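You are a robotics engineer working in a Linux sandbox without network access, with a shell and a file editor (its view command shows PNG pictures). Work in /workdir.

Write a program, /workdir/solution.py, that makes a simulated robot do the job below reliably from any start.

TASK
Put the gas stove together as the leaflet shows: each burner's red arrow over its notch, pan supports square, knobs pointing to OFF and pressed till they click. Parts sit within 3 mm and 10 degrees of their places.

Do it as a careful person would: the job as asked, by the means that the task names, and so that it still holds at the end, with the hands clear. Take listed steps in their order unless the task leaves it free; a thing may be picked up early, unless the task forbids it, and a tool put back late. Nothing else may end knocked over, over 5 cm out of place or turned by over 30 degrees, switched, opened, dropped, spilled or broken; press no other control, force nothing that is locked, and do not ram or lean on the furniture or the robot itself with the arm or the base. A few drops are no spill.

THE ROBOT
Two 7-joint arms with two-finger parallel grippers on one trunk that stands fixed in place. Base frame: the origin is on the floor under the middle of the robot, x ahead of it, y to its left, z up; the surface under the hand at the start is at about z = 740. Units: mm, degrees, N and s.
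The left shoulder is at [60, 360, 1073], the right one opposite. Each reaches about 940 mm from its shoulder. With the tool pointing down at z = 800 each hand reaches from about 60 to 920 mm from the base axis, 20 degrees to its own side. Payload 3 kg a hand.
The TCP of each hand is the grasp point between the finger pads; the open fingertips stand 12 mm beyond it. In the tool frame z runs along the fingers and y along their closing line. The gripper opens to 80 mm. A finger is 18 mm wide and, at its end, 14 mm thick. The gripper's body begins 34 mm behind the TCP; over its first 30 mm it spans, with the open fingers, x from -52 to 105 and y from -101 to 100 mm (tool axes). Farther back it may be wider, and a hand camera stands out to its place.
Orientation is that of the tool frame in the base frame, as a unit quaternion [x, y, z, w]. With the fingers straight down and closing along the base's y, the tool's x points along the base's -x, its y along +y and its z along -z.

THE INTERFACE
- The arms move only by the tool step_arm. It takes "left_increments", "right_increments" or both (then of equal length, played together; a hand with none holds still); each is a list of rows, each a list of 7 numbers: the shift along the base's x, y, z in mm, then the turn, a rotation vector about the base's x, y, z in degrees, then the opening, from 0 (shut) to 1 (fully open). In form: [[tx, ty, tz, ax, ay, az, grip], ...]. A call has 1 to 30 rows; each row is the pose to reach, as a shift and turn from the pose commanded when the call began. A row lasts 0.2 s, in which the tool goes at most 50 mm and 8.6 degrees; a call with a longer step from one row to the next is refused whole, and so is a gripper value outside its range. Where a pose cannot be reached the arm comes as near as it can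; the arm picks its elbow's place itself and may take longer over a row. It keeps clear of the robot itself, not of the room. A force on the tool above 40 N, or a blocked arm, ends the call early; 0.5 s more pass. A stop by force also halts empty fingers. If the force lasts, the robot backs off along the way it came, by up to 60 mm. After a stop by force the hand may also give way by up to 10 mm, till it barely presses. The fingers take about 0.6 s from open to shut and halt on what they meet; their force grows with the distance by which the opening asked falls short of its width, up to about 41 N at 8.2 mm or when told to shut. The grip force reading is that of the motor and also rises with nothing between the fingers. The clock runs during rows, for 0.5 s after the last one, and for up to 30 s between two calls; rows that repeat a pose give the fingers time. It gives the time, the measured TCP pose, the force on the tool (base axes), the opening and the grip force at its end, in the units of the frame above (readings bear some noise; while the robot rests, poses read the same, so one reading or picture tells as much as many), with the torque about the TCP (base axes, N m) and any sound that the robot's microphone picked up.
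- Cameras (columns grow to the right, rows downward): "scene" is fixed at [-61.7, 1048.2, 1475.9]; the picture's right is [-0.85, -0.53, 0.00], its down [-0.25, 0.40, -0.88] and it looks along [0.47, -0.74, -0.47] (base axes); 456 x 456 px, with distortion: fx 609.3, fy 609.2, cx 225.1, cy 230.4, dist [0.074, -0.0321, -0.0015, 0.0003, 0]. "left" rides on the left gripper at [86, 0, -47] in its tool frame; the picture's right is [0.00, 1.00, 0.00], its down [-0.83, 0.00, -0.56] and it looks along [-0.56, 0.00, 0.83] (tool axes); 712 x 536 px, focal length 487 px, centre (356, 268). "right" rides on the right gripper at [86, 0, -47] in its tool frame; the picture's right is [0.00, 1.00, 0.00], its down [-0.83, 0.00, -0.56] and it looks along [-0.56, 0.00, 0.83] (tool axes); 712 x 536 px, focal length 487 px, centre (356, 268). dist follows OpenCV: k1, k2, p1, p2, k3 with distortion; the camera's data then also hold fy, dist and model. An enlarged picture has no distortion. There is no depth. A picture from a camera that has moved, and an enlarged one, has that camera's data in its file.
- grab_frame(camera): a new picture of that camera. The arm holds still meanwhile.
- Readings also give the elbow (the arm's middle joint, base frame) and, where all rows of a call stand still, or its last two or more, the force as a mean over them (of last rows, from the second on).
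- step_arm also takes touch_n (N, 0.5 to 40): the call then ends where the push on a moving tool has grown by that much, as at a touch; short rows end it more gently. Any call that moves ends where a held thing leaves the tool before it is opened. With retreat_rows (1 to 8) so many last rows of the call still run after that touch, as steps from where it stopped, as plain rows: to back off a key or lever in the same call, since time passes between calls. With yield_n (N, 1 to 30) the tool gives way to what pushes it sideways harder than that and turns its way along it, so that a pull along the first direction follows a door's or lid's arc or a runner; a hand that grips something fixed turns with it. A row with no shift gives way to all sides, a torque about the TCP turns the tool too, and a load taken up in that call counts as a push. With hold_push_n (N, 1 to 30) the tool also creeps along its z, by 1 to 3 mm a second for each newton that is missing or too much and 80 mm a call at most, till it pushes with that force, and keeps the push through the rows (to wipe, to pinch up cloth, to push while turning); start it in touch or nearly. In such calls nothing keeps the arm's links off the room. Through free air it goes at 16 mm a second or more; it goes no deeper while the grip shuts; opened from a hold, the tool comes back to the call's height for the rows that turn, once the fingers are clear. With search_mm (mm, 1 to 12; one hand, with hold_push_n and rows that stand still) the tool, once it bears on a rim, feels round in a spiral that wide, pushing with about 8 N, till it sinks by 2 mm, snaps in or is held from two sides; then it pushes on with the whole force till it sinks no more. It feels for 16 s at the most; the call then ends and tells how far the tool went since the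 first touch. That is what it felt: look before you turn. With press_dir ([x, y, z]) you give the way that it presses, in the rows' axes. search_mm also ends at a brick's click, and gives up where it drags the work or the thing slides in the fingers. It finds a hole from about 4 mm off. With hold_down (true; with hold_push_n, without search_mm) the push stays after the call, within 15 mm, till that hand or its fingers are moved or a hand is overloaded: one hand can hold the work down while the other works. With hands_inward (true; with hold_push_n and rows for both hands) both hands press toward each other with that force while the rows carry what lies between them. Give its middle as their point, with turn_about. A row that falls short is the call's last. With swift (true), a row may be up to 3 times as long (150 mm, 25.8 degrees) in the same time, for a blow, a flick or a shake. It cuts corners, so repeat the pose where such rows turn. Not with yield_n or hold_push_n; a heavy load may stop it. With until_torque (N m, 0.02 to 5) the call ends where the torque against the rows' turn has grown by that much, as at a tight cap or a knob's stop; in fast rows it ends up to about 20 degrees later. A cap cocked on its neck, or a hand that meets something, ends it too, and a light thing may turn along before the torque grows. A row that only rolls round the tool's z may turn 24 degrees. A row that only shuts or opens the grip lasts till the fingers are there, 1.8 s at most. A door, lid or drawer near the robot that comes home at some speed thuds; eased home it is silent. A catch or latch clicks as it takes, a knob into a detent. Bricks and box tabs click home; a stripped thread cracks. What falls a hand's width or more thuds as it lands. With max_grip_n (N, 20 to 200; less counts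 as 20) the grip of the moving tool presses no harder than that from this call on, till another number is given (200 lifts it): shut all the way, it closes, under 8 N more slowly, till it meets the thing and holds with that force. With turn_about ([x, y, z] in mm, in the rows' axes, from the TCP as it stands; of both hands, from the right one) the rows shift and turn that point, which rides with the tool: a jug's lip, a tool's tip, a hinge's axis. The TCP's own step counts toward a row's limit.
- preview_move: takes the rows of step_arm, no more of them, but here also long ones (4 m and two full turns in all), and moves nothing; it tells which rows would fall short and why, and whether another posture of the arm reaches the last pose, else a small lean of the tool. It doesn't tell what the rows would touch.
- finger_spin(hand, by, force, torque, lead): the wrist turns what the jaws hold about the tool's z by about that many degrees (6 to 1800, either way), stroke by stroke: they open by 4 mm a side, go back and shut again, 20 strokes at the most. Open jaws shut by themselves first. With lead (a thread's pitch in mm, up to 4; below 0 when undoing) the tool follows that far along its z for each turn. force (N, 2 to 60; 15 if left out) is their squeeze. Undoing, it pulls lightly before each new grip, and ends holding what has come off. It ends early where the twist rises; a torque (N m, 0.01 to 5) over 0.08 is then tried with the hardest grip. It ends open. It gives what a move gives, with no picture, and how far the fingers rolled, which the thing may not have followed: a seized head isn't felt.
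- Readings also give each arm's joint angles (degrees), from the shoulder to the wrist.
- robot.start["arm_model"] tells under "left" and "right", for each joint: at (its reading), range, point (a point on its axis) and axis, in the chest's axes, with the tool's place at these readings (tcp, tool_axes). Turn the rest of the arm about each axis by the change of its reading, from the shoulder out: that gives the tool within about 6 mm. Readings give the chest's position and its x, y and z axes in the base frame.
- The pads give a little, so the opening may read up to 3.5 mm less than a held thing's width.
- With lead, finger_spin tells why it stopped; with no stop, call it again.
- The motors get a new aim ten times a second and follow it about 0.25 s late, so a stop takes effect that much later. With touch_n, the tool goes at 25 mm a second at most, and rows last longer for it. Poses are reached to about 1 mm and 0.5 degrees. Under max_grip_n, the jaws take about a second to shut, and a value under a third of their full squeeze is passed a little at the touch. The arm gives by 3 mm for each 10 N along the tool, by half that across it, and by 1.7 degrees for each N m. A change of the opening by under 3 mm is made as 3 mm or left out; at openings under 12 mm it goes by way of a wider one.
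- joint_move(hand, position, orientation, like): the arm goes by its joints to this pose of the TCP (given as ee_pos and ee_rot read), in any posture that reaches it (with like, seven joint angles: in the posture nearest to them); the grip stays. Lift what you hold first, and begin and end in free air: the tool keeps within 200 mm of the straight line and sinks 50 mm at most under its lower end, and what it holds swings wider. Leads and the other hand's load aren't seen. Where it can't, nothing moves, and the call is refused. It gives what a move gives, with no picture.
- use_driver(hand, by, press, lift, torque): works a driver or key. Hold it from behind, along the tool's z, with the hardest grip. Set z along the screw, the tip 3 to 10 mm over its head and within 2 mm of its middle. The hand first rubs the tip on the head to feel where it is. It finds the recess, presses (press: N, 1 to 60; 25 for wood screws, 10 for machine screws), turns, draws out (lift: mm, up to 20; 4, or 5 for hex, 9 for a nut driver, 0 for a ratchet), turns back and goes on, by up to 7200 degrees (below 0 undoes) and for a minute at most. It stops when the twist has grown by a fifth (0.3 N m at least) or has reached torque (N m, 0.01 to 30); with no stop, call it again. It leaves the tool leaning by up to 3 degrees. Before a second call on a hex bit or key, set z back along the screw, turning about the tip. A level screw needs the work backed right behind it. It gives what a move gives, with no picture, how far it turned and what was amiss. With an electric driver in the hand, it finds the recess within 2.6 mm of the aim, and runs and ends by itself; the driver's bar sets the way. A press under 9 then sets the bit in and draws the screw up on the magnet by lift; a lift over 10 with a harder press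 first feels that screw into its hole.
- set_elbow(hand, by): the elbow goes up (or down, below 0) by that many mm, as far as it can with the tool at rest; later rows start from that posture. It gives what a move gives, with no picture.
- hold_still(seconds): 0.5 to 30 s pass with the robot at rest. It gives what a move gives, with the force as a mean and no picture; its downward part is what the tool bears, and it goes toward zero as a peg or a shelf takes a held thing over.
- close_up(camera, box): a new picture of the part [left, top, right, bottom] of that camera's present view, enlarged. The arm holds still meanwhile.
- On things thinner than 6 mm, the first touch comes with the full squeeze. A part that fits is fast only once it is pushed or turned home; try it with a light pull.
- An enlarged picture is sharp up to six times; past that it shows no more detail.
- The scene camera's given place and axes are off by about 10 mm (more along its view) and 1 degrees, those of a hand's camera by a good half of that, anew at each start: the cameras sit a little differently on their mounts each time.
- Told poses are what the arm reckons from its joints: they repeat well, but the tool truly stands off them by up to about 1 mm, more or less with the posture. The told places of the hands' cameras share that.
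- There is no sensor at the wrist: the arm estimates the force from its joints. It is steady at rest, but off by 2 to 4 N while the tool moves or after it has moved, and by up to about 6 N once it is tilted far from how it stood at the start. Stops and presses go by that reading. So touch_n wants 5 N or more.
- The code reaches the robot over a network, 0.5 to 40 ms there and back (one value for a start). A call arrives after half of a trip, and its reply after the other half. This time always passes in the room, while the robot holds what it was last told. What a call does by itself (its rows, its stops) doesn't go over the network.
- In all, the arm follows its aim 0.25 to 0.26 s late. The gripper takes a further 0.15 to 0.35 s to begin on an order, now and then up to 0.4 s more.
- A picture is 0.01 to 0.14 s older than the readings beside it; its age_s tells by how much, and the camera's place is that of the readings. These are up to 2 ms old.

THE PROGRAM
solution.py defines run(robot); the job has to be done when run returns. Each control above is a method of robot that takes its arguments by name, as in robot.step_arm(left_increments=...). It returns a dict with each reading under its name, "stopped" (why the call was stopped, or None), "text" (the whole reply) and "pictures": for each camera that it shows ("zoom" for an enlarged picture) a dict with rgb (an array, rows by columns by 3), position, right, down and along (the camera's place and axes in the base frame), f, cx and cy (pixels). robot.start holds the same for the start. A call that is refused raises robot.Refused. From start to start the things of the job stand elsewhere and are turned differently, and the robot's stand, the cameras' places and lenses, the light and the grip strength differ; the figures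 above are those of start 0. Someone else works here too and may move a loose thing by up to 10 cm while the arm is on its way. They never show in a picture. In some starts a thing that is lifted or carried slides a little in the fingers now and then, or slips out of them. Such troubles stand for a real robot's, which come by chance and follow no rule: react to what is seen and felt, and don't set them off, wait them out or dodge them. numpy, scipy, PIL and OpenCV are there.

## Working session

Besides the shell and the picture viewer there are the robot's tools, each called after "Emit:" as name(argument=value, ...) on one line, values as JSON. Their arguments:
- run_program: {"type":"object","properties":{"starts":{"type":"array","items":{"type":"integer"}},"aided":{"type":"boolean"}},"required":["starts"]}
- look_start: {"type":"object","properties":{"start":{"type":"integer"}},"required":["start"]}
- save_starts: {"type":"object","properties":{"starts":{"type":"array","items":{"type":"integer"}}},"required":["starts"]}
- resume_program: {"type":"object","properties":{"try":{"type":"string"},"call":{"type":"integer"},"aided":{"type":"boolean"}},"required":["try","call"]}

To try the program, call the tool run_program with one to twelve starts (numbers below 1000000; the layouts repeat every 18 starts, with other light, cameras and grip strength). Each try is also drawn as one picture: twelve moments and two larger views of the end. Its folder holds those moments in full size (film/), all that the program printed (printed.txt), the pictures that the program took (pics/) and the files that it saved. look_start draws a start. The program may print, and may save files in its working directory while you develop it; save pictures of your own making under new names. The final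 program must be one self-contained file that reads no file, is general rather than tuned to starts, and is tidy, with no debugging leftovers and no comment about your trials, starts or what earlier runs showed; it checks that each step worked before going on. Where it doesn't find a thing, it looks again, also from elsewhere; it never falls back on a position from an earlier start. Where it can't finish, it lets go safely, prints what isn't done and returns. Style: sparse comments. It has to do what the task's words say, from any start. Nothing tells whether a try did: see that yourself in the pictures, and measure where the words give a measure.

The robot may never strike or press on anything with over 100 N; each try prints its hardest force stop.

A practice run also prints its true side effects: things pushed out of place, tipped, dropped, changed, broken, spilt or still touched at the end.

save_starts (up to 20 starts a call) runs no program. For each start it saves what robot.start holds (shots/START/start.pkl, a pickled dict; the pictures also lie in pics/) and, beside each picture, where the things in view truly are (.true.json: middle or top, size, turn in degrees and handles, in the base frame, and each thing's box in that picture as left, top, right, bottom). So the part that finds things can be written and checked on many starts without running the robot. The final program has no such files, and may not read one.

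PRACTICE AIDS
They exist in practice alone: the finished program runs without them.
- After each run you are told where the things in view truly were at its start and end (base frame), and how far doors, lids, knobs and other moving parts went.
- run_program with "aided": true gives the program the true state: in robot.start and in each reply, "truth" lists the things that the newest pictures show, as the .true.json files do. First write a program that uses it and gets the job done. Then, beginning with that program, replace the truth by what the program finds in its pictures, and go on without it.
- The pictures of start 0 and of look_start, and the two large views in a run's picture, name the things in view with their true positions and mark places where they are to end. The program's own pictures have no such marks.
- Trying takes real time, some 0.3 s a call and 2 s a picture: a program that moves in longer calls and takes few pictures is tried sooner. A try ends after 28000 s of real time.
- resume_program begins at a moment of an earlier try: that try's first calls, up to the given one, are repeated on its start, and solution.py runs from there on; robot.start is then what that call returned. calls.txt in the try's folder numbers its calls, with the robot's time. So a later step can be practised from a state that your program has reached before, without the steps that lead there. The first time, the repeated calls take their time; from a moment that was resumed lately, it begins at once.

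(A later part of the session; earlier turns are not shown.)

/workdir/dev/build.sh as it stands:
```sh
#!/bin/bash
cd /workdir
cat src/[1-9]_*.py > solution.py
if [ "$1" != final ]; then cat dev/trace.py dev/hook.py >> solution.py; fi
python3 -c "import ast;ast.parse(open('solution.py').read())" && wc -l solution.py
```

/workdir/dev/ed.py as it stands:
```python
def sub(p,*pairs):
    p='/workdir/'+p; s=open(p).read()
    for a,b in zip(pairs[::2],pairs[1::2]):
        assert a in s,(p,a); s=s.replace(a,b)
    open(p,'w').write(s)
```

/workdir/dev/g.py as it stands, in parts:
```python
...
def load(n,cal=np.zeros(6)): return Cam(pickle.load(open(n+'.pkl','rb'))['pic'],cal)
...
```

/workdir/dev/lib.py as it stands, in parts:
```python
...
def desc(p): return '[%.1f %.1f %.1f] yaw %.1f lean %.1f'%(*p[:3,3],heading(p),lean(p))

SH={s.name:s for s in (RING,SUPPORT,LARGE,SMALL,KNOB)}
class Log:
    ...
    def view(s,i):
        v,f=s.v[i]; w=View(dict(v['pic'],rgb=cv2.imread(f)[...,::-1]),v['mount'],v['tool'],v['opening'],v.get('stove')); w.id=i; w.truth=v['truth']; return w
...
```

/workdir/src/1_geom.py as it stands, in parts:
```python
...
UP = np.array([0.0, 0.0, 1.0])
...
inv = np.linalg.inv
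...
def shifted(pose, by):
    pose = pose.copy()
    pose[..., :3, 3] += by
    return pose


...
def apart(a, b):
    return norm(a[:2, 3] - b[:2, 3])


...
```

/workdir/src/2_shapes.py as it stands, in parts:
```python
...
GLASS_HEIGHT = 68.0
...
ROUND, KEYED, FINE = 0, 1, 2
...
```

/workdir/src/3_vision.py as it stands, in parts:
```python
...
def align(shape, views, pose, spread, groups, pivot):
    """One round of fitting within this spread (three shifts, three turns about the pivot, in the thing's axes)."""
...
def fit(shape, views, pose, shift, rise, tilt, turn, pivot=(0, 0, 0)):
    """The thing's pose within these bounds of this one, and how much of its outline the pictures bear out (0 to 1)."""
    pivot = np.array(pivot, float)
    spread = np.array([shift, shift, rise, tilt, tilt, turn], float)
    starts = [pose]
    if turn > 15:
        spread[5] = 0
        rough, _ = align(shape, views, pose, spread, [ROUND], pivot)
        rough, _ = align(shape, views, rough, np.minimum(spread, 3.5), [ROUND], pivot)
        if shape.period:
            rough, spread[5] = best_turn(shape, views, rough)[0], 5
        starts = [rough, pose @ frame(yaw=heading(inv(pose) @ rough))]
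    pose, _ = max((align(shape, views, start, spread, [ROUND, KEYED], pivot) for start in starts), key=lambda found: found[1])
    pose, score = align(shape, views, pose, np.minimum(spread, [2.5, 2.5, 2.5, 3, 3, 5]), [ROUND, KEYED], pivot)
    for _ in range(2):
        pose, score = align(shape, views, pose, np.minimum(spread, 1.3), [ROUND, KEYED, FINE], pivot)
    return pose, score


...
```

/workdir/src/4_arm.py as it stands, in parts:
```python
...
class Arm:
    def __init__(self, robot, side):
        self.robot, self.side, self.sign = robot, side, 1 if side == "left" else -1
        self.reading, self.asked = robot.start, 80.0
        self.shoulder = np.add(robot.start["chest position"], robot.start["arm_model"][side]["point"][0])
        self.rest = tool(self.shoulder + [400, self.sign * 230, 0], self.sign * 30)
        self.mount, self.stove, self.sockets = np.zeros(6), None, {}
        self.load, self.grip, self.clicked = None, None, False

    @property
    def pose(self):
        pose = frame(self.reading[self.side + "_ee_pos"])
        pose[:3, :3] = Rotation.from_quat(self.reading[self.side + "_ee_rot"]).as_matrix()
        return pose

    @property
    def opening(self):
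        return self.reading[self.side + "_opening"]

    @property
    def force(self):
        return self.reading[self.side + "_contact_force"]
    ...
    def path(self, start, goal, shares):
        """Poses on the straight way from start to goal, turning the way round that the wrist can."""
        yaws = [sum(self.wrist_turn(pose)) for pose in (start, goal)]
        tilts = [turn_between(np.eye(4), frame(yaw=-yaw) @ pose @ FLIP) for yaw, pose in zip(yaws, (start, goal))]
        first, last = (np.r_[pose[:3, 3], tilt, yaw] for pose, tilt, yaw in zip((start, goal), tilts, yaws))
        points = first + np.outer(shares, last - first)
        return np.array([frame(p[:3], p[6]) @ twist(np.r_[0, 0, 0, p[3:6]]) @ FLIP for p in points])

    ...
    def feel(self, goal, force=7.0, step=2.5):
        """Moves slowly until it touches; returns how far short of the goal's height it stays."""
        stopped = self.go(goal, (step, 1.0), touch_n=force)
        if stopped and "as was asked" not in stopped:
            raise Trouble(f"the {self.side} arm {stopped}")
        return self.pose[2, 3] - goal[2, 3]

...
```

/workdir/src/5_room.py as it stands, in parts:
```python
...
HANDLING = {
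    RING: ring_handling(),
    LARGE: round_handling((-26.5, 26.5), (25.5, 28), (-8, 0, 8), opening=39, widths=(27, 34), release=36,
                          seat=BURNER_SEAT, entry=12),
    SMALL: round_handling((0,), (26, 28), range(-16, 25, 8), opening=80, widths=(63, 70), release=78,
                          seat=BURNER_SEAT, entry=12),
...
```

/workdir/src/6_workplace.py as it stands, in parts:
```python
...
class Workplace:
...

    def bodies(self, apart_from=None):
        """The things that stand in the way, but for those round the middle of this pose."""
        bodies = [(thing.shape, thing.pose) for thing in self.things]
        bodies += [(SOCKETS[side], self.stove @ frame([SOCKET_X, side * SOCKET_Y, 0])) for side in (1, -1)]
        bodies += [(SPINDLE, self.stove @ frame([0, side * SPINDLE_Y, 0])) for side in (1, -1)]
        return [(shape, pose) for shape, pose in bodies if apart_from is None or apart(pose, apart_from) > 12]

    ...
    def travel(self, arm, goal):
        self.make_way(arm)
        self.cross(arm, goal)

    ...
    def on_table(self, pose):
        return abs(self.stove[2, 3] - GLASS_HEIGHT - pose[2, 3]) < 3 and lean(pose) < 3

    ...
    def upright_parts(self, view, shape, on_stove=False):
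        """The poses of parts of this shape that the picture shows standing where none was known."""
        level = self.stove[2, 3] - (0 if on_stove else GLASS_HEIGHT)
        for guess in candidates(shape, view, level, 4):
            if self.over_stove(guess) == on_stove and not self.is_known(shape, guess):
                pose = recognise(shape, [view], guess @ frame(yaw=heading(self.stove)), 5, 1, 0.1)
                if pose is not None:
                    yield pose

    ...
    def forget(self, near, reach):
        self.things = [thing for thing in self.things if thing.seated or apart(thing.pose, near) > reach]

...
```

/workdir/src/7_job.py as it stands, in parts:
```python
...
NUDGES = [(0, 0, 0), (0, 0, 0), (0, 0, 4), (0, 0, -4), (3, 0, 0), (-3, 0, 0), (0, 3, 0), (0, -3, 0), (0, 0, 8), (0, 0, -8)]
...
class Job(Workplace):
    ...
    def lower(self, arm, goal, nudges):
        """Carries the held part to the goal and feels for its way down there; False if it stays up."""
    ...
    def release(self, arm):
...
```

```bash
cd /workdir && cat src/7_job.py; cat dev/lib.py; ls dev
```

```text
# ---------------------------------------------------------------- the job

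Plan = namedtuple("Plan", "cost arm thing pick grasp hold goal")
NUDGES = [(0, 0, 0), (0, 0, 0), (0, 0, 4), (0, 0, -4), (3, 0, 0), (-3, 0, 0), (0, 3, 0), (0, -3, 0), (0, 0, 8), (0, 0, -8)]


def nearest_turn(shape, pose, like):
    """Of the poses that look the same as this one, the one that is turned most like the other."""
    turn = wrap(heading(inv(pose) @ like))
    return pose @ frame(yaw=turn - wrap(turn, shape.period) if shape.period else turn)


def alike(one, other):
    pairs = (one.pick, other.pick), (one.goal @ one.hold, other.goal @ other.hold)
    return one.arm is other.arm and all(apart(a, b) < 25 and norm(turn_between(a, b)) < 22 for a, b in pairs)


class Job(Workplace):
    def __init__(self, robot):
        super().__init__(robot)
        self.done, self.failed = {}, []

    def seat(self, arm, shape, side):
        base = arm.stove @ frame([0, side * SPINDLE_Y, 0]) if shape is KNOB else arm.sockets[side]
        return base @ HANDLING[shape].seat

    def plans(self, arm, thing, goals, costs):
        """Ways for the arm to bring the thing to one of these poses, which differ only in their turn."""
        how = HANDLING[thing.shape]
        picks = thing.pose @ how.grasps
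        picking = how.costs + self.effort(arm, picks, how.opening, thing.pose)
        for i in np.flatnonzero(np.isfinite(picking)):
            ends = shifted(goals @ how.holds[i], UP * how.drop)
            swing = abs(sum(arm.wrist_turn(ends)) - sum(arm.wrist_turn(picks[i])))
            total = picking[i] + costs + self.effort(arm, ends, how.release, goals[0]) + swing / 150
            if np.isfinite(total.min()):
                yield Plan(total.min(), arm, thing, picks[i], how.grasps[i], how.holds[i], goals[total.argmin()])

    def easiest(self, plans):
        """The easiest of these plans that its arm can follow, if any."""
        refused = []
        for plan in sorted(plans, key=lambda plan: plan.cost + 8 * sum(alike(plan, other) for other in self.failed)):
            if len(refused) < 25 and not any(alike(plan, other) for other in refused):
                lifted, end = shifted(plan.thing.pose @ plan.hold, UP * 110), plan.goal @ plan.hold
                self.make_way(plan.arm)
                if plan.arm.reaches([shifted(plan.pick, UP * 100), plan.pick, lifted, shifted(end, UP * 40), end]):
                    return plan
                refused.append(plan)
        return None

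    def direct(self, things, side):
        plans = []
        for arm, thing in product(self.arms.values(), things):
            seat = self.seat(arm, thing.shape, side)
            plans += self.plans(arm, thing, seat @ HANDLING[thing.shape].turns, apart(thing.pose, seat) / 50)
        return self.easiest(plans)

    def stopover(self, thing, side):
        """A plan that sets the thing down on a free spot of the table from which its seat is easier to reach."""
        seat = self.seat(self.arms[side], thing.shape, side)
        spots = [(-115, y) for y in range(-320, 321, 40)] if thing.shape.radius < 50 else []
        spots += product(range(-60, 241, 60), (-450, -380, 380, 450))
        spots = [self.stove @ frame([x, y, -GLASS_HEIGHT]) for x, y in spots]
        turns = np.arange(-180, 180, 20)
        costs = abs(wrap(heading(self.stove) + turns - heading(seat))) / 20 * (thing.shape.period == 360)
        for spot in sorted(spots, key=lambda spot: apart(spot, seat)):
            if all(apart(spot, other.pose) > thing.shape.radius + other.shape.radius + 25 for other in self.things):
                goals = np.array([spot @ frame(yaw=turn) for turn in turns])
                plan = self.easiest([plan for arm in self.arms.values() for plan in self.plans(arm, thing, goals, costs)])
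                if plan:
                    return plan
        return None

    def approach(self, plan):
        """Brings the open hand over the thing; False if things no longer lie as they were planned for."""
        arm, thing, shape, planned = plan.arm, plan.thing, plan.thing.shape, plan.thing.pose
        rise, tilt = (1, 0.1) if self.on_table(planned) else (3, 4)
        arm.jaws(HANDLING[shape].opening)
        self.travel(arm, plan.pick @ frame([0, 0, -90]))
        view = arm.look()
        pose = recognise(shape, [view], planned, 8, rise, tilt)
        if pose is not None:
            thing.pose = pose = nearest_turn(shape, pose, planned)
            self.review(view, thing)
            gap = self.gap((pose @ plan.grasp)[None], hand_points(arm.opening), pose)
            if apart(pose, planned) > 6 or norm(turn_between(planned, pose)) > 8 or gap < 1:
                return False
            arm.move(shifted(pose @ plan.grasp, UP * 26), LADEN)
            closer = arm.look()
            thing.pose, _ = fit(shape, [view, closer], pose, 2, rise / 2, tilt, 3 if shape.period else 0)
            if not visible(shape, closer, pose) or agreement(shape, [closer], thing.pose) > PROOF[shape][0] - 0.1:
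                return True
        self.failed.append(plan)
        self.things.remove(thing)
        self.survey([shape], planned)
        return False

    def grasp(self, plan):
        arm, thing = plan.arm, plan.thing
        how, pick = HANDLING[thing.shape], thing.pose @ plan.grasp
        arm.settle(shifted(pick, UP * 19))
        if arm.feel(pick) > 2.5:
            raise Trouble(f"the fingers met something above the {thing.shape.name}")
        arm.jaws(0)
        if not how.widths[0] < arm.opening < how.widths[1]:
            raise Trouble(f"the fingers did not close on the {thing.shape.name}")
        self.things.remove(thing)
        arm.load, arm.grip = thing, inv(plan.hold)

    def gauge(self, arm):
        """Sees how the held part sits in the hand; True if it sits as was thought."""
        view, shape = arm.look(), arm.load.shape
        if arm.opening < HANDLING[shape].widths[0]:
            raise Slip("the hand is empty")
        for bounds in (HANDLING[shape].play, (7, 7, 22, 10)):
            pose, score = fit(shape, [view], arm.pose @ arm.grip, *bounds, pivot=inv(arm.grip)[:3, 3])
            if score > 0.45:
                before, arm.grip = arm.grip, inv(arm.pose) @ pose
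                return norm((arm.grip - before)[:3, 3]) < 1 and norm(turn_between(before, arm.grip)) < 1.5
        return True

    def lower(self, arm, goal, nudges):
        """Carries the held part to the goal and feels for its way down there; False if it stays up."""
        how = HANDLING[arm.load.shape]
        self.travel(arm, shifted(goal @ inv(arm.grip), UP * (how.entry + 12)))
        for x, y, turn in nudges:
            if turn and arm.load.shape not in (LARGE, SMALL):
                continue
            aim, arm.clicked = goal @ frame([x, y, 0], turn), False
            for _ in range(4):
                steady = self.gauge(arm)
                arm.settle(shifted(aim @ inv(arm.grip), UP * (how.entry + (3 if steady else 8))), arm.grip[:3, 3])
                if steady:
                    break
            if arm.feel(shifted(aim @ inv(arm.grip), UP * how.drop)) < 3:
                arm.load.clicked = arm.clicked
                return True
            arm.move(shifted(aim @ inv(arm.grip), UP * (how.entry + 8)), GENTLE)
        return False

    def release(self, arm):
        thing, arm.load = arm.load, None
        thing.pose, thing.rejected = shifted(arm.pose @ arm.grip, -UP * HANDLING[thing.shape].drop), False
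        self.things.append(thing)
        arm.jaws(HANDLING[thing.shape].release)
        if abs(arm.pose[2, 1]) > 0.25:
            arm.move(arm.pose @ frame([0, 0, -22]), GENTLE)
        arm.move(shifted(arm.pose, UP * 55), SLOW)

    def let_go(self, arm, slipped):
        """Frees the hand after trouble; a part that is still held goes back to where it was taken from."""
        if arm.load and not slipped:
            with suppress(Trouble):
                self.lower(arm, arm.load.pose, NUDGES[:1])
                self.release(arm)
        last_seen = arm.pose @ arm.grip if arm.load else None
        arm.load = None
        if arm.asked == 0:
            arm.jaws(min(arm.opening + 12, 80))
        arm.go(shifted(arm.pose, UP * 70), LADEN)
        if last_seen is not None:
            self.forget(last_seen, 300)
            self.survey(HANDLING, last_seen)

    @contextmanager
    def guarded(self, plan):
        try:
            yield
        except Trouble as trouble:
            if not isinstance(trouble, Slip):
                self.failed.append(plan)
            self.let_go(plan.arm, isinstance(trouble, Slip))
            raise

    def fetch(self, shape, side):
        """Brings a part of this shape to its seat, or at least nearer to it."""
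        things = [thing for thing in self.loose(shape) if not self.on_table(thing.pose)] or self.loose(shape)
        direct = self.direct(things, side)
        plan = direct or self.stopover(min(things, key=lambda thing: -side * thing.pose[1, 3]), side)
        if not plan:
            self.forget(self.stove, np.inf)
            self.survey(HANDLING)
            raise Trouble(f"no way was found to bring a {shape.name} to its place")
        with self.guarded(plan):
            if self.approach(plan):
                self.grasp(plan)
                plan.arm.move(shifted(plan.thing.pose @ plan.hold, UP * (90 if shape is RING else 45)), LIFT)
                if not self.lower(plan.arm, plan.goal, NUDGES if direct else NUDGES[:1]):
                    raise Trouble(f"the {shape.name} would not go down")
                self.release(plan.arm)

    def misturn(self, thing, side):
        seat, period = self.seat(self.arms[side], thing.shape, side), thing.shape.period
        return abs(wrap(heading(thing.pose) - heading(seat), period)) if period else 0

    def sits(self, thing, side, slack=1.0):
        """Whether the thing is in its seat; a knob may point anywhere."""
        seat = self.seat(self.arms[side], thing.shape, side)
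        turn = 0 if thing.shape is KNOB else self.misturn(thing, side)
        errors = apart(thing.pose, seat) / 2.2, abs(thing.pose[2, 3] - seat[2, 3]) / 2.5, lean(thing.pose) / 3.5, turn / 6
        return max(errors) < slack

    def inspect(self, thing, side):
        """Whether the thing is seen to sit in its place; its pose is brought up to date."""
        arm, shape = self.arms[side], thing.shape
        middle = carry(self.seat(arm, shape, side), UP * shape.height / 2)
        for outlooks in (((0, 25), (0, -5)), ((50, 10), (-50, 10))):
            views = [self.look_at(arm, middle, 100 + 1.7 * shape.radius, turn, pitch) for turn, pitch in outlooks]
            pose = recognise(shape, views, thing.pose, 5, 5, 6)
            if pose is not None:
                thing.pose = pose
                if self.sits(thing, side):
                    return True
        if pose is None:
            self.things.remove(thing)
            self.survey([shape], thing.pose)
        return False

    def turn_off(self, arm, knob):
        """Turns the knob on its spindle until it points to OFF."""
        goal = self.seat(arm, KNOB, arm.sign)
        knob.pose, knob.twists = frame(goal[:3, 3], heading(knob.pose)), knob.twists + 1
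        plan = self.easiest(self.plans(arm, knob, goal[None], 0))
        if not plan:
            raise Trouble("no way was found to turn the knob")
        with self.guarded(plan):
            arm.jaws(HANDLING[KNOB].opening)
            self.travel(arm, shifted(plan.pick, UP * 35))
            self.grasp(plan)
            arm.move(goal @ plan.hold, GENTLE)
            self.release(arm)

    def press(self, arm, knob):
        """Presses the knob with the shut fingertips until it clicks."""
        poses = np.array([tool(carry(knob.pose, UP * (KNOB.height + 12)), yaw) for yaw in range(0, 360, 15)])
        costs = self.effort(arm, poses, 0, knob.pose) + abs(sum(arm.wrist_turn(poses)) - sum(arm.wrist_turn(arm.pose))) / 90
        if not np.isfinite(costs.min()):
            raise Trouble("there is no room to press the knob")
        pose, arm.clicked = poses[costs.argmin()], False
        arm.jaws(0)
        self.travel(arm, shifted(pose, UP * 10))
        try:
            arm.feel(shifted(pose, UP * -4), step=1.5)
            for _ in range(16):
                if arm.clicked or arm.force[2] > 34 or arm.step([[0, 0, -1.2, 0, 0, 0, 0]]):
                    break
        finally:
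            knob.clicked = arm.clicked
            arm.move(shifted(pose, UP * 45), SLOW)
        if not knob.clicked:
            raise Trouble("the knob did not click")

    def advance(self, shape, side):
        """Takes this step one stage further: finds the part, fetches it, or checks and finishes it."""
        self.survey([shape])
        if not self.loose(shape):
            raise Stuck(f"no loose {shape.name} was found")
        thing = next((thing for thing in self.loose(shape) if self.sits(thing, side, 2) and not thing.rejected), None)
        if thing is None:
            self.fetch(shape, side)
        elif not self.inspect(thing, side):
            thing.rejected = not thing.clicked
        elif shape is KNOB and self.misturn(thing, side) > (8 if thing.clicked or thing.twists > 1 else 3.5):
            self.turn_off(self.arms[side], thing)
        elif shape is KNOB and not thing.clicked:
            self.press(self.arms[side], thing)
        else:
            thing.seated, self.done[shape, side] = True, thing

    def complete(self, step):
        for _ in range(16):
            try:
                self.advance(*step)
            except Trouble as trouble:
                print(f"{step[0].name}: {trouble}")
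            if step in self.done:
                return
        raise Stuck(f"a {step[0].name} could not be fitted")

    def work(self):
        self.find_stove(self.arms[-1])
        self.calibrate(self.arms[1])
        self.calibrate(self.arms[-1])
        self.survey(HANDLING)
        for step in STEPS:
            self.complete(step)
        for step in ((SUPPORT, -1), (SUPPORT, 1)):
            self.done.pop(step).seated = False
            self.complete(step)


def run(robot):
    job = Job(robot)
    try:
        job.work()
    except (Stuck, Trouble) as reason:
        print(reason)
    for arm in job.arms.values():
        with suppress(Trouble):
            job.cross(arm, arm.rest)
    for shape, side in STEPS:
        if (shape, side) not in job.done:
            print(f"not done: the {job.arms[side].side} {shape.name}")
import pickle,time,glob,os,sys,json
exec(''.join(open(f).read() for f in sorted(glob.glob('/workdir/src/[1-9]_*.py'))))
np.set_printoptions(precision=2,suppress=True,linewidth=160)
def oldview(n,mount,opening=80):
    d=pickle.load(open(n+'.pkl','rb')); v=View(d['pic'],mount,np.eye(4),opening)
    M=np.eye(4); M[:3,:3]=np.array([[0,1,0],[-.8268,0,-.5624],[-.5624,0,.8268]]).T; M[:3,3]=[86,0,-47]
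    v.tool=v.told@inv(M); return v
def draw(view,items,crop=False,text=''):
    im=np.clip(255*(view.rgb/255)**.7,0,255).astype(np.uint8).copy()
    for shape,pose in items:
        t=shape.table; e=carry(inv(pose),view.pose[:3,3])-t[:,:3]
        a,b=((t[:,k:k+3]*e).sum(1)>0 for k in(6,9)); t=t[np.where(t[:,17]>0,a^b,a|b)]
        P=carry(pose,t[:,:3]); P=P[view.sees(P,[(shape,pose)])]
        for u in view.project(P): cv2.circle(im,tuple(np.round(u*16).astype(int)),18,(0,255,0),-1,cv2.LINE_AA,4)
    cv2.putText(im,text,(4,im.shape[0]-8),0,.7,(255,255,0),2)
    return im
def tile(ims,cols,out,sc=.55):
    ims=[cv2.resize(i,None,fx=sc,fy=sc,interpolation=cv2.INTER_AREA) for i in ims]
    while len(ims)%cols: ims.append(np.zeros_like(ims[0]))
    cv2.imwrite(out,np.vstack([np.hstack(ims[i:i+cols]) for i in range(0,len(ims),cols)])[...,::-1])
def desc(p): return '[%.1f %.1f %.1f] yaw %.1f lean %.1f'%(*p[:3,3],heading(p),lean(p))

SH={s.name:s for s in (RING,SUPPORT,LARGE,SMALL,KNOB)}
class Log:
    def __init__(s,run):
        s.dir=glob.glob('/workdir/runs/%03d_start%s'%(int(str(run).split('.')[0]),str(run).split('.')[1] if '.' in str(run) else '*'))[0]; s.d=pickle.load(open(s.dir+'/log.pkl','rb'))
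        fs=[f for f in sorted(glob.glob(s.dir+'/pics/*.png'),key=lambda f:int(os.path.basename(f).split('_')[0])) if not os.path.basename(f).startswith('000') and ('left' in f or 'right' in f)]
        s.v={v['id']:(v,f) for v,f in zip(s.d['views'],fs)}; s.fits=s.d['fits']
    def view(s,i):
        v,f=s.v[i]; w=View(dict(v['pic'],rgb=cv2.imread(f)[...,::-1]),v['mount'],v['tool'],v['opening'],v.get('stove')); w.id=i; w.truth=v['truth']; return w
    def show(s,ids,out='/workdir/dev/a.png',cols=3,sc=.7,least=.4):
        ims=[]
        for i in ids:
            it=[(SH[f['shape']],f['pose']) for f in s.fits if i in f['views'] and f['shape'] in SH and f['score']>least]
            ims.append(draw(s.view(i),it,text=str(i)))
        tile(ims,min(cols,len(ims)),out,sc)
a.png
ba.py
base.py
build.sh
cal0.npy
d.png
e1.py
e2.py
e3.py
e4.py
e5.py
ed.py
g.py
hook.py
lib.py
m.py
mont.py
p_bl.png
p_bs.png
p_kn.png
p_rg.png
p_sl.png
p_ss.png
prof.py
s.sh
scenes0.png
scenes1.png
t1.py
t2.py
t3.py
t4.py
t5.py
t6.py
trace.py
v.py
```

```bash
cd /workdir && cat dev/ed.py dev/hook.py dev/trace.py dev/s.sh && python3 - <<'E'
import sys; sys.path.insert(0,'dev')
from ed import sub
sub('src/3_vision.py','''    pose, _ = max((align(shape, views, start, spread, [ROUND, KEYED], pivot) for start in starts), key=lambda found: found[1])
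    pose, score = align(shape, views, pose, np.minimum(spread, [2.5, 2.5, 2.5, 3, 3, 5]), [ROUND, KEYED], pivot)
''','''    starts += [align(shape, views, start, spread, [ROUND, KEYED], pivot)[0] for start in starts]
    spread = np.minimum(spread, [2.5, 2.5, 2.5, 3, 3, 5])
    found = [align(shape, views, start, spread, [ROUND, KEYED], pivot) for start in starts]
    pose, score = max(found, key=lambda result: result[1])
''')
E
cat dev/t6.py
```

```text
def sub(p,*pairs):
    p='/workdir/'+p; s=open(p).read()
    for a,b in zip(pairs[::2],pairs[1::2]):
        assert a in s,(p,a); s=s.replace(a,b)
    open(p,'w').write(s)


# ======== development hook ========
import pickle as _pk, time as _tm, traceback as _tb
np.set_printoptions(precision=1, suppress=True, linewidth=200)
_LOG = {'views': [], 'fits': []}
_S = {'depth': 0, 't': 0.0, 'n': 0, 'truth': None, 'pic': None, 'quiet': 0}
def _d(v):
    if isinstance(v, np.ndarray) and v.shape == (4, 4):
        if v[2, 2] < -0.3:
            y, p, r = Rotation.from_matrix((v @ FLIP)[:3, :3]).as_euler('ZYX', degrees=True)
            return '<%.1f %.1f %.1f y%.0f p%.0f r%.0f>' % (*v[:3, 3], y, p, r)
        return '[%.1f %.1f %.1f y%.1f l%.1f]' % (*v[:3, 3], heading(v), lean(v))
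    if isinstance(v, Shape): return v.name
    if isinstance(v, Thing): return v.shape.name + _d(v.pose)
    if isinstance(v, Arm): return v.side
    if isinstance(v, View): return 'V%s' % getattr(v, 'id', '')
    if isinstance(v, Plan): return 'plan(%.1f %s %s pick%s end%s)' % (v.cost, v.arm.side, _d(v.thing), _d(v.pick), _d(v.goal @ v.hold))
    if isinstance(v, dict): return '{}'
    if isinstance(v, (tuple, list)) and len(v) > 7: return '..'
    if isinstance(v, (tuple, list)): return '(' + ' '.join(_d(x) for x in v) + ')'
    if isinstance(v, (float, np.floating)): return '%.2f' % v
    if isinstance(v, np.ndarray) and v.size > 8: return '..'
    return str(v)
_OUT = open('trace.txt', 'w', buffering=1)
def _p(*a): print('%4.0f %3d' % (_S['t'], _S['n']), ' ' * _S['depth'], *a, file=_OUT)
def _trace(cls, name, pre=True, post=True):
    f = getattr(cls, name)
    def g(self, *a, **k):
        if pre and name not in NOPRE: _p(name, *[_d(x) for x in a])
        _S['depth'] += 1
        try: r = f(self, *a, **k)
        finally: _S['depth'] -= 1
        if post and r is not None: _p(name, '->', _d(r))
        return r
    setattr(cls, name, g)
for _n in TRACE: _trace(Job, _n, post=_n not in QUIET)
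_look = Arm.look
def _look2(self):
    v = _look(self); v.id = _S['n']; v.truth = _S['truth']
    _LOG['views'].append(dict(id=v.id, side=self.side, mount=self.mount, tool=v.tool, opening=v.opening, stove=v.stove, pic=_S['pic'], truth=v.truth))
    return v
Arm.look = _look2
_KEY = {'drip ring': ('ring', 0), 'pan support': ('support', 0), 'large burner': ('large', -90), 'small burner': ('small', -90), 'knob': ('knob', 90)}
_fit = fit
def fit(shape, views, pose, *a, **k):
    r = _fit(shape, views, pose, *a, **k)
    _LOG['fits'].append(dict(shape=shape.name, views=[v.id for v in views], start=pose, a=a, k=k, pose=r[0], score=r[1]))
    e = ''
    if views[-1].truth and shape.name in _KEY:
        key, off = _KEY[shape.name]; c = carry(r[0], UP * shape.height / 2)
        T = [t for t in views[-1].truth if key in t['name']]
        if T:
            t = min(T, key=lambda t: norm(c - t['centre']))
            e = 'err %s y%.0f tl%d' % (c - t['centre'], wrap(heading(r[0]) - t['yaw'] - off, shape.period) if shape.period else 0, t['tilt'])
    if not _S['quiet'] or r[1] > 0.36: _p('fit', shape.name, _d(views), _d(r[0]), '%.2f' % r[1], 'c%.2f' % mark_strength(shape, views, r[0]) if shape.period else '', e)
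    return r
def _hush(name):
    f = getattr(Job, name)
    def g(self, *a, **k):
        _S['quiet'] = 1
        try: return f(self, *a, **k)
        finally: _S['quiet'] = 0
    setattr(Job, name, g)
for _n in ('note', 'review'): _hush(_n)
_agr = agreement
def agreement(shape, views, pose, *a):
    r = _agr(shape, views, pose, *a)
    if not a: _p('agree %.2f' % r)
    return r
_cal = calibrate
def calibrate(*a):
    r = _cal(*a); _p('cal', np.round(r[0], 2).tolist(), _d(r[1]), '%.2f' % r[2], len(a[0])); return r
_feel = Arm.feel
def _feel2(self, goal, *a, **k):
    r = _feel(self, goal, *a, **k); _p('feel short %.1f' % r, 'lat', (self.pose - goal)[:2, 3], 'F', self.reading[self.side + '_contact_force'], 'touch' if self.reading['stopped'] else '', 'q', np.round(self.reading[self.side + '_joint angles']).astype(int).tolist()); return r
Arm.feel = _feel2
class _Spy:
    def __init__(self, robot): self._r = robot; self.start = robot.start; self.Refused = robot.Refused
    def __getattr__(self, name):
        f = getattr(self._r, name)
        def g(**k):
            _S['n'] += 1
            try: r = f(**k)
            except self._r.Refused as e:
                _p('REFUSED', name, str(e)[:200]); raise
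            if 't' in r: _S['t'] = r['t']
            if name == 'grab_frame':
                _S['truth'] = r.get('truth'); _S['pic'] = {a: b for a, b in r['pictures'][k['camera']].items() if a != 'rgb'}
            if name == 'preview_move' and 'every row' not in r['text']: _p('preview', r['text'][:260].replace('\n', ' '))
            if r.get('stopped') and 'as was asked' not in r['stopped']: _p('STOP', r['stopped'][:120], r['left_ee_pos'] if 'left_increments' in k else r['right_ee_pos'], r['left_opening'], r['right_opening'], len(k.get('left_increments') or k.get('right_increments') or ()))
            if 'heard' in r['text']: _p([l for l in r['text'].splitlines() if 'heard' in l], r.get('left_contact_force'), r.get('right_contact_force'))
            if name == 'step_arm':
                side = 'left' if 'left_increments' in k else 'right'; rows = k[side + '_increments']
                if len(rows) == 1 and not any(rows[0][:6]) and rows[0][6] == 0: _p('shut', r[side + '_opening'], r[side + '_grip_force'])
                q = r[side + '_joint angles']
                if abs(q[4]) > 80 or q[5] < 4: _p('WRIST', side, q)
            return r
        return g
_run = run
def run(robot):
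    t0 = _tm.time()
    try: _run(_Spy(robot))
    except Exception: _p(_tb.format_exc())
    _p('END real %.0fs' % (_tm.time() - t0))
    _pk.dump(_LOG, open('log.pkl', 'wb'))


TRACE = ['calibrate', 'advance', 'direct', 'stopover', 'approach', 'lower', 'inspect', 'press', 'let_go', 'turn_off']
QUIET = []
NOPRE = ['direct', 'approach', 'inspect']
#!/bin/bash
# short view of a run's logs
for d in $(ls -dv /workdir/runs/$(printf %03d $1)_start${2:-*}); do echo "== $(basename $d) $(tail -1 $d/trace.txt)"; grep -E "STOP|WRIST|REFUSED|> False|Error|stopover|turn_off|hunt|overturn" $d/trace.txt | sed 's/; the commanded pose is now the measured one//; s/the held thing left the tool/SLIP/; s/stopped in //' | cut -c1-150 | head -${N:-14}; grep -v "slipped from" $d/printed.txt | cut -c1-150 | head -8; done
from lib import *
# approach fits: first view, second view, both
KEY={'drip ring':('ring',0),'pan support':('support',0),'large burner':('large',-90),'small burner':('small',-90),'knob':('knob',90)}
E={}
for s in (4,5,7,8,9,10,11,12,13,14,15):
    L=Log('12.%d'%s)
    for k,f in enumerate(L.fits):
        if f['a'][:1]==(2.5,) and f['shape'] in KEY and 'pivot' not in f['k'] and f['score']>.4 and f['a'][1]==.5:
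            g=[x for x in L.fits[:k] if x['a'][0]==8][-1]; sh=SH[f['shape']]
            v1,v2=L.view(g['views'][0]),L.view(f['views'][0]); c=carry(f['pose'],UP*sh.height/2)
            t=min([t for t in v2.truth if KEY[sh.name][0] in t['name']],key=lambda t:norm(c-t['centre']))
            both=fit(sh,[v1,v2],f['pose'],1.5,.5,.1,4 if sh.period else 0)[0]
            E.setdefault(sh.name,[]).append([np.r_[carry(p,UP*sh.height/2)-t['centre'],wrap(heading(p)-t['yaw']-KEY[sh.name][1],sh.period) if sh.period else 0] for p in (g['pose'],f['pose'],both)])
for k,e in E.items():
    e=np.array(e); print(k,len(e)); print(' rms',np.sqrt((e**2).mean(0)).round(2).tolist()); print(' max',abs(e).max(0).round(1).tolist())
```

```bash
cd /workdir && python3 - <<'E'
import sys; sys.path.insert(0,'dev')
from ed import sub
sub('src/7_job.py','''    def let_go(self, arm, slipped):
        """Frees the hand after trouble; a part that is still held goes back to where it was taken from."""
        if arm.load and not slipped:
            with suppress(Trouble):
                self.lower(arm, arm.load.pose, NUDGES[:1])
                self.release(arm)
''','''    def put_back(self, arm):
        """Sets the held part down where it was taken from or, failing that, on whatever lies below."""
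        try:
            self.travel(arm, shifted(arm.load.pose @ inv(arm.grip), UP * 30))
        except Trouble as trouble:
            if isinstance(trouble, Slip):
                raise
        height = (arm.pose @ arm.grip)[2, 3] - self.table - HANDLING[arm.load.shape].drop
        arm.feel(shifted(arm.pose, -UP * height))
        self.release(arm)

    def let_go(self, arm, slipped):
        """Frees the hand after trouble, and looks for what has fallen."""
        if arm.load and not slipped:
            with suppress(Trouble):
                self.put_back(arm)
''')
sub('src/6_workplace.py','''    def bodies(self, apart_from=None):''','''    @property
    def table(self):
        return self.stove[2, 3] - GLASS_HEIGHT

    def bodies(self, apart_from=None):''',
'abs(self.stove[2, 3] - GLASS_HEIGHT - pose[2, 3]) < 3','abs(pose[2, 3] - self.table) < 3',
'level = self.stove[2, 3] - (0 if on_stove else GLASS_HEIGHT)','level = self.stove[2, 3] if on_stove else self.table',
'''        self.things = [thing for thing in self.things if thing.seated or apart(thing.pose, near) > reach]''',
'''        self.things = [t for t in self.things if t.seated or t.clicked or apart(t.pose, near) > reach]''')
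E
dev/build.sh && cd dev && python3 - <<'E'
from lib import *
L=Log('13.18')
for f in L.fits:
    if 278 in f['views']:
        vs=[L.view(i) for i in f['views']]
        t=time.time(); p,s=fit(SH[f['shape']],vs,f['start'],*f['a'],**f['k']); print(desc(f['pose']),f['score'],'->',desc(p),s,time.time()-t)
E
```

```text
1351 solution.py
[674.4 -277.5 804.0] yaw 0.6 lean 0.8 0.38607700678554807 -> [672.7 -277.7 810.3] yaw 0.5 lean 0.1 0.47559417042063545 0.6932399272918701
```

Emit:
run_program(starts=[24,18,17,5,27,28,29,30,31,32,33,34], aided=true)

```text
start 24: the program ran to its end; ended at 577 s after 457 calls; force stops 0; side effects: none; picture: runs/014_start24/film.png
truly, at the start (base frame, mm): burner drip ring middle [511.0, 311.0, 746.0], turned -78.0 degrees; large brass burner middle [485.0, 108.0, 754.0], turned -57.0 degrees; pan support middle [746.0, 304.0, 765.0], turned -120.0 degrees; burner drip ring middle [532.0, -543.0, 746.0], turned -36.0 degrees; small brass burner middle [477.0, -305.0, 754.0], turned 111.0 degrees; pan support middle [753.0, -551.0, 765.0], turned -3.0 degrees; gas knob middle [476.0, -8.0, 752.0], turned 142.0 degrees; gas knob middle [476.0, -116.0, 752.0], turned 105.0 degrees; gas stove middle [702.0, -100.0, 784.0], turned -90.0 degrees; stove leaflet middle [963.0, -104.0, 873.0], turned -89.0 degrees
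truly, at the end (base frame, mm): burner drip ring middle [723.0, 28.0, 814.0], turned -48.0 degrees; large brass burner middle [724.0, 28.0, 830.0], turned -90.0 degrees; pan support middle [723.0, 28.0, 836.0], turned -90.0 degrees; burner drip ring middle [723.0, -229.0, 814.0], turned -37.0 degrees; small brass burner middle [723.0, -229.0, 830.0], turned -90.0 degrees; pan support middle [722.0, -228.0, 836.0], turned 0.0 degrees; gas knob middle [595.0, -67.0, 822.0], turned -90.0 degrees
pan support: it slipped from the right hand
pan support: it slipped from the right hand

start 18: the program ran to its end; ended at 532 s after 445 calls; force stops 0; side effects: none; picture: runs/014_start18/film.png
truly, at the start (base frame, mm): burner drip ring middle [537.0, 312.0, 746.0], turned 48.0 degrees; large brass burner middle [421.0, 36.0, 754.0], turned -175.0 degrees; pan support middle [802.0, 285.0, 765.0], turned 158.0 degrees; burner drip ring middle [501.0, -533.0, 746.0], turned 46.0 degrees; small brass burner middle [429.0, -334.0, 754.0], turned -79.0 degrees; pan support middle [806.0, -512.0, 765.0], turned -77.0 degrees; gas knob middle [445.0, -168.0, 752.0], turned 60.0 degrees; gas knob middle [466.0, -80.0, 752.0], turned 124.0 degrees; gas stove middle [652.0, -150.0, 784.0], turned -90.0 degrees
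truly, at the end (base frame, mm): burner drip ring middle [673.0, -21.0, 814.0], turned 49.0 degrees; large brass burner middle [673.0, -21.0, 830.0], turned -90.0 degrees; pan support middle [673.0, -22.0, 836.0], turned 180.0 degrees; burner drip ring middle [673.0, -278.0, 814.0], turned 47.0 degrees; small brass burner middle [673.0, -278.0, 830.0], turned -90.0 degrees; pan support middle [673.0, -278.0, 836.0], turned -90.0 degrees; gas knob middle [545.0, -117.0, 822.0], turned -89.0 degrees; gas knob middle [545.0, -183.0, 822.0], turned -91.0 degrees

start 17: the program ran to its end; ended at 537 s after 425 calls; force stops 0; side effects: none; picture: runs/014_start17/film.png
truly, at the start (base frame, mm): burner drip ring middle [502.0, 264.0, 746.0], turned -110.0 degrees; large brass burner middle [447.0, 48.0, 754.0], turned 87.0 degrees; pan support middle [732.0, 301.0, 765.0], turned 65.0 degrees; burner drip ring middle [520.0, -526.0, 746.0], turned -153.0 degrees; small brass burner middle [437.0, -302.0, 754.0], turned -58.0 degrees; pan support middle [755.0, -574.0, 765.0], turned 161.0 degrees; gas knob middle [421.0, -107.0, 752.0], turned 96.0 degrees; gas knob middle [469.0, -173.0, 752.0], turned 107.0 degrees; gas stove middle [652.0, -150.0, 784.0], turned -90.0 degrees
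truly, at the end (base frame, mm): burner drip ring middle [672.0, -22.0, 814.0], turned -94.0 degrees; large brass burner middle [674.0, -22.0, 830.0], turned -89.0 degrees; pan support middle [672.0, -23.0, 836.0], turned 90.0 degrees; burner drip ring middle [673.0, -279.0, 814.0], turned -152.0 degrees; small brass burner middle [674.0, -278.0, 830.0], turned -90.0 degrees; pan support middle [674.0, -279.0, 836.0], turned 180.0 degrees; gas knob middle [545.0, -117.0, 822.0], turned -90.0 degrees; gas knob middle [545.0, -183.0, 822.0], turned -91.0 degrees

start 5: the program ran to its end; ended at 588 s after 455 calls; force stops 0; side effects: none; picture: runs/014_start5/film.png
truly, at the start (base frame, mm): burner drip ring middle [498.0, 258.0, 746.0], turned -71.0 degrees; large brass burner middle [427.0, 50.0, 754.0], turned -52.0 degrees; pan support middle [735.0, 217.0, 765.0], turned -113.0 degrees; burner drip ring middle [495.0, -585.0, 746.0], turned -93.0 degrees; small brass burner middle [443.0, -368.0, 754.0], turned -173.0 degrees; pan support middle [726.0, -578.0, 765.0], turned 148.0 degrees; gas knob middle [427.0, -162.0, 752.0], turned 121.0 degrees; gas knob middle [454.0, -278.0, 752.0], turned 55.0 degrees; gas stove middle [652.0, -150.0, 784.0], turned -90.0 degrees
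truly, at the end (base frame, mm): burner drip ring middle [672.0, -22.0, 814.0], turned -56.0 degrees; large brass burner middle [673.0, -22.0, 830.0], turned -90.0 degrees; pan support middle [673.0, -22.0, 836.0], turned -90.0 degrees; burner drip ring middle [672.0, -278.0, 814.0], turned -94.0 degrees; small brass burner middle [674.0, -278.0, 830.0], turned -90.0 degrees; pan support middle [673.0, -278.0, 836.0], turned -180.0 degrees; gas knob middle [545.0, -117.0, 822.0], turned -90.0 degrees; gas knob middle [545.0, -183.0, 822.0], turned -90.0 degrees
drip ring: it slipped from the right hand
drip ring: it slipped from the right hand

start 27: the program ran to its end; ended at 516 s after 414 calls; force stops 0; side effects: none; picture: runs/014_start27/film.png
truly, at the start (base frame, mm): burner drip ring middle [566.0, 303.0, 746.0], turned -79.0 degrees; large brass burner middle [514.0, 91.0, 754.0], turned 52.0 degrees; pan support middle [784.0, 274.0, 765.0], turned 59.0 degrees; burner drip ring middle [673.0, -520.0, 746.0], turned -64.0 degrees; small brass burner middle [513.0, -299.0, 754.0], turned 171.0 degrees; pan support middle [912.0, -545.0, 765.0], turned 24.0 degrees; gas knob middle [557.0, -158.0, 752.0], turned 27.0 degrees; gas knob middle [522.0, -54.0, 752.0], turned 66.0 degrees; gas stove middle [752.0, -100.0, 784.0], turned -90.0 degrees
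truly, at the end (base frame, mm): burner drip ring middle [773.0, 27.0, 814.0], turned -79.0 degrees; large brass burner middle [774.0, 28.0, 830.0], turned -90.0 degrees; pan support middle [773.0, 28.0, 836.0], turned 90.0 degrees; burner drip ring middle [773.0, -228.0, 814.0], turned -63.0 degrees; small brass burner middle [774.0, -229.0, 830.0], turned -90.0 degrees; pan support middle [774.0, -228.0, 836.0], turned 90.0 degrees; gas knob middle [645.0, -133.0, 822.0], turned -90.0 degrees; gas knob middle [645.0, -67.0, 822.0], turned -88.0 degrees

start 28: the program ran to its end; ended at 526 s after 415 calls; force stops 0; side effects: none; picture: runs/014_start28/film.png
truly, at the start (base frame, mm): burner drip ring middle [495.0, 322.0, 746.0], turned -134.0 degrees; large brass burner middle [392.0, 49.0, 754.0], turned 47.0 degrees; pan support middle [727.0, 225.0, 765.0], turned -14.0 degrees; burner drip ring middle [465.0, -542.0, 746.0], turned -103.0 degrees; small brass burner middle [429.0, -360.0, 754.0], turned -143.0 degrees; pan support middle [687.0, -531.0, 765.0], turned -79.0 degrees; gas knob middle [418.0, -46.0, 752.0], turned -87.0 degrees; gas knob middle [459.0, -268.0, 752.0], turned -126.0 degrees; gas stove middle [652.0, -150.0, 784.0], turned -90.0 degrees
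truly, at the end (base frame, mm): burner drip ring middle [673.0, -23.0, 814.0], turned -105.0 degrees; large brass burner middle [672.0, -22.0, 830.0], turned -90.0 degrees; pan support middle [673.0, -23.0, 836.0], turned 0.0 degrees; burner drip ring middle [673.0, -278.0, 814.0], turned -103.0 degrees; small brass burner middle [673.0, -278.0, 830.0], turned -90.0 degrees; pan support middle [673.0, -279.0, 836.0], turned -90.0 degrees; gas knob middle [545.0, -117.0, 822.0], turned -91.0 degrees; gas knob middle [545.0, -183.0, 822.0], turned -90.0 degrees

start 29: the program ran to its end; ended at 520 s after 417 calls; force stops 0; side effects: none; picture: runs/014_start29/film.png
truly, at the start (base frame, mm): burner drip ring middle [535.0, 251.0, 746.0], turned -63.0 degrees; large brass burner middle [385.0, 57.0, 754.0], turned -114.0 degrees; pan support middle [790.0, 291.0, 765.0], turned -117.0 degrees; burner drip ring middle [506.0, -635.0, 746.0], turned 70.0 degrees; small brass burner middle [456.0, -337.0, 754.0], turned -1.0 degrees; pan support middle [732.0, -549.0, 765.0], turned 26.0 degrees; gas knob middle [411.0, -97.0, 752.0], turned -141.0 degrees; gas knob middle [430.0, -191.0, 752.0], turned -147.0 degrees; gas stove middle [652.0, -150.0, 784.0], turned -90.0 degrees; stove leaflet middle [945.0, -214.0, 873.0], turned -88.0 degrees
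truly, at the end (base frame, mm): burner drip ring middle [673.0, -21.0, 814.0], turned -63.0 degrees; large brass burner middle [674.0, -22.0, 830.0], turned -90.0 degrees; pan support middle [673.0, -22.0, 836.0], turned -90.0 degrees; burner drip ring middle [672.0, -278.0, 814.0], turned 69.0 degrees; small brass burner middle [673.0, -278.0, 830.0], turned -90.0 degrees; pan support middle [673.0, -278.0, 836.0], turned 0.0 degrees; gas knob middle [545.0, -117.0, 822.0], turned -91.0 degrees; gas knob middle [545.0, -183.0, 822.0], turned -90.0 degrees

start 30: the program ran to its end; ended at 538 s after 429 calls; force stops 0; side effects: none; picture: runs/014_start30/film.png
truly, at the start (base frame, mm): burner drip ring middle [489.0, 191.0, 746.0], turned 97.0 degrees; large brass burner middle [488.0, -20.0, 754.0], turned -61.0 degrees; pan support middle [711.0, 220.0, 765.0], turned 52.0 degrees; burner drip ring middle [567.0, -631.0, 746.0], turned -119.0 degrees; small brass burner middle [475.0, -414.0, 754.0], turned -130.0 degrees; pan support middle [788.0, -596.0, 765.0], turned -104.0 degrees; gas knob middle [501.0, -122.0, 752.0], turned -103.0 degrees; gas knob middle [515.0, -212.0, 752.0], turned -55.0 degrees; gas stove middle [702.0, -200.0, 784.0], turned -90.0 degrees
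truly, at the end (base frame, mm): burner drip ring middle [723.0, -73.0, 814.0], turned 96.0 degrees; large brass burner middle [723.0, -72.0, 830.0], turned -90.0 degrees; pan support middle [724.0, -72.0, 836.0], turned 90.0 degrees; burner drip ring middle [723.0, -328.0, 814.0], turned -119.0 degrees; small brass burner middle [723.0, -328.0, 830.0], turned -90.0 degrees; pan support middle [723.0, -328.0, 836.0], turned -90.0 degrees; gas knob middle [595.0, -167.0, 822.0], turned -90.0 degrees; gas knob middle [595.0, -233.0, 822.0], turned -90.0 degrees

start 31: the program ran to its end; ended at 541 s after 429 calls; force stops 0; side effects: none; picture: runs/014_start31/film.png
truly, at the start (base frame, mm): burner drip ring middle [601.0, 237.0, 746.0], turned -64.0 degrees; large brass burner middle [473.0, 44.0, 754.0], turned 106.0 degrees; pan support middle [822.0, 224.0, 765.0], turned -9.0 degrees; burner drip ring middle [616.0, -557.0, 746.0], turned 38.0 degrees; small brass burner middle [472.0, -356.0, 754.0], turned 92.0 degrees; pan support middle [910.0, -546.0, 765.0], turned -145.0 degrees; gas knob middle [503.0, -97.0, 752.0], turned -56.0 degrees; gas knob middle [463.0, -164.0, 752.0], turned 22.0 degrees; gas stove middle [702.0, -150.0, 784.0], turned -90.0 degrees
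truly, at the end (base frame, mm): burner drip ring middle [722.0, -22.0, 814.0], turned -65.0 degrees; large brass burner middle [723.0, -21.0, 830.0], turned -90.0 degrees; pan support middle [723.0, -23.0, 836.0], turned 0.0 degrees; burner drip ring middle [723.0, -278.0, 814.0], turned 38.0 degrees; small brass burner middle [723.0, -278.0, 830.0], turned -90.0 degrees; pan support middle [724.0, -278.0, 836.0], turned -90.0 degrees; gas knob middle [595.0, -183.0, 822.0], turned -89.0 degrees; gas knob middle [595.0, -117.0, 822.0], turned -90.0 degrees

start 32: the program ran to its end; ended at 574 s after 446 calls; force stops 0; side effects: none; picture: runs/014_start32/film.png
truly, at the start (base frame, mm): burner drip ring middle [472.0, 327.0, 746.0], turned 77.0 degrees; large brass burner middle [429.0, 99.0, 754.0], turned -144.0 degrees; pan support middle [762.0, 260.0, 765.0], turned -171.0 degrees; burner drip ring middle [483.0, -528.0, 746.0], turned -85.0 degrees; small brass burner middle [423.0, -349.0, 754.0], turned -142.0 degrees; pan support middle [682.0, -577.0, 765.0], turned -15.0 degrees; gas knob middle [411.0, -59.0, 752.0], turned -108.0 degrees; gas knob middle [439.0, -168.0, 752.0], turned -26.0 degrees; gas stove middle [652.0, -150.0, 784.0], turned -90.0 degrees; stove leaflet middle [931.0, -197.0, 873.0], turned -85.0 degrees
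truly, at the end (base frame, mm): burner drip ring middle [672.0, -23.0, 814.0], turned 60.0 degrees; large brass burner middle [673.0, -22.0, 830.0], turned -90.0 degrees; pan support middle [674.0, -22.0, 836.0], turned -180.0 degrees; burner drip ring middle [673.0, -279.0, 814.0], turned -85.0 degrees; small brass burner middle [672.0, -278.0, 830.0], turned -90.0 degrees; pan support middle [673.0, -279.0, 836.0], turned 0.0 degrees; gas knob middle [545.0, -117.0, 822.0], turned -92.0 degrees; gas knob middle [545.0, -183.0, 822.0], turned -90.0 degrees
drip ring: the fingers did not close on the drip ring

start 33: the program ran to its end; ended at 578 s after 441 calls; force stops 0; side effects: none; picture: runs/014_start33/film.png
truly, at the start (base frame, mm): burner drip ring middle [453.0, 260.0, 746.0], turned -125.0 degrees; large brass burner middle [421.0, 13.0, 754.0], turned 180.0 degrees; pan support middle [727.0, 245.0, 765.0], turned 50.0 degrees; burner drip ring middle [479.0, -622.0, 746.0], turned 159.0 degrees; small brass burner middle [412.0, -416.0, 754.0], turned 88.0 degrees; pan support middle [742.0, -604.0, 765.0], turned -138.0 degrees; gas knob middle [416.0, -91.0, 752.0], turned 121.0 degrees; gas knob middle [430.0, -217.0, 752.0], turned -142.0 degrees; gas stove middle [652.0, -200.0, 784.0], turned -90.0 degrees
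truly, at the end (base frame, mm): burner drip ring middle [674.0, -72.0, 814.0], turned -156.0 degrees; large brass burner middle [673.0, -72.0, 830.0], turned -90.0 degrees; pan support middle [672.0, -72.0, 836.0], turned 90.0 degrees; burner drip ring middle [672.0, -329.0, 814.0], turned 160.0 degrees; small brass burner middle [673.0, -328.0, 830.0], turned -91.0 degrees; pan support middle [672.0, -327.0, 836.0], turned 180.0 degrees; gas knob middle [545.0, -167.0, 822.0], turned -91.0 degrees; gas knob middle [545.0, -233.0, 822.0], turned -92.0 degrees

start 34: the program ran to its end; ended at 605 s after 483 calls; force stops 0; side effects: none; picture: runs/014_start34/film.png
truly, at the start (base frame, mm): burner drip ring middle [475.0, 219.0, 746.0], turned -144.0 degrees; large brass burner middle [427.0, -26.0, 754.0], turned 108.0 degrees; pan support middle [734.0, 194.0, 765.0], turned 52.0 degrees; burner drip ring middle [496.0, -724.0, 746.0], turned 21.0 degrees; small brass burner middle [405.0, -469.0, 754.0], turned -32.0 degrees; pan support middle [750.0, -692.0, 765.0], turned -54.0 degrees; gas knob middle [410.0, -210.0, 752.0], turned 80.0 degrees; gas knob middle [469.0, -289.0, 752.0], turned 107.0 degrees; gas stove middle [652.0, -250.0, 784.0], turned -90.0 degrees
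truly, at the end (base frame, mm): burner drip ring middle [673.0, -123.0, 814.0], turned -97.0 degrees; large brass burner middle [674.0, -121.0, 830.0], turned -90.0 degrees; pan support middle [673.0, -122.0, 836.0], turned 90.0 degrees; burner drip ring middle [672.0, -377.0, 814.0], turned 20.0 degrees; small brass burner middle [673.0, -378.0, 830.0], turned -90.0 degrees; pan support middle [672.0, -378.0, 836.0], turned -90.0 degrees; gas knob middle [545.0, -217.0, 822.0], turned -88.0 degrees; gas knob middle [545.0, -283.0, 822.0], turned -92.0 degrees
small burner: it slipped from the right hand
```

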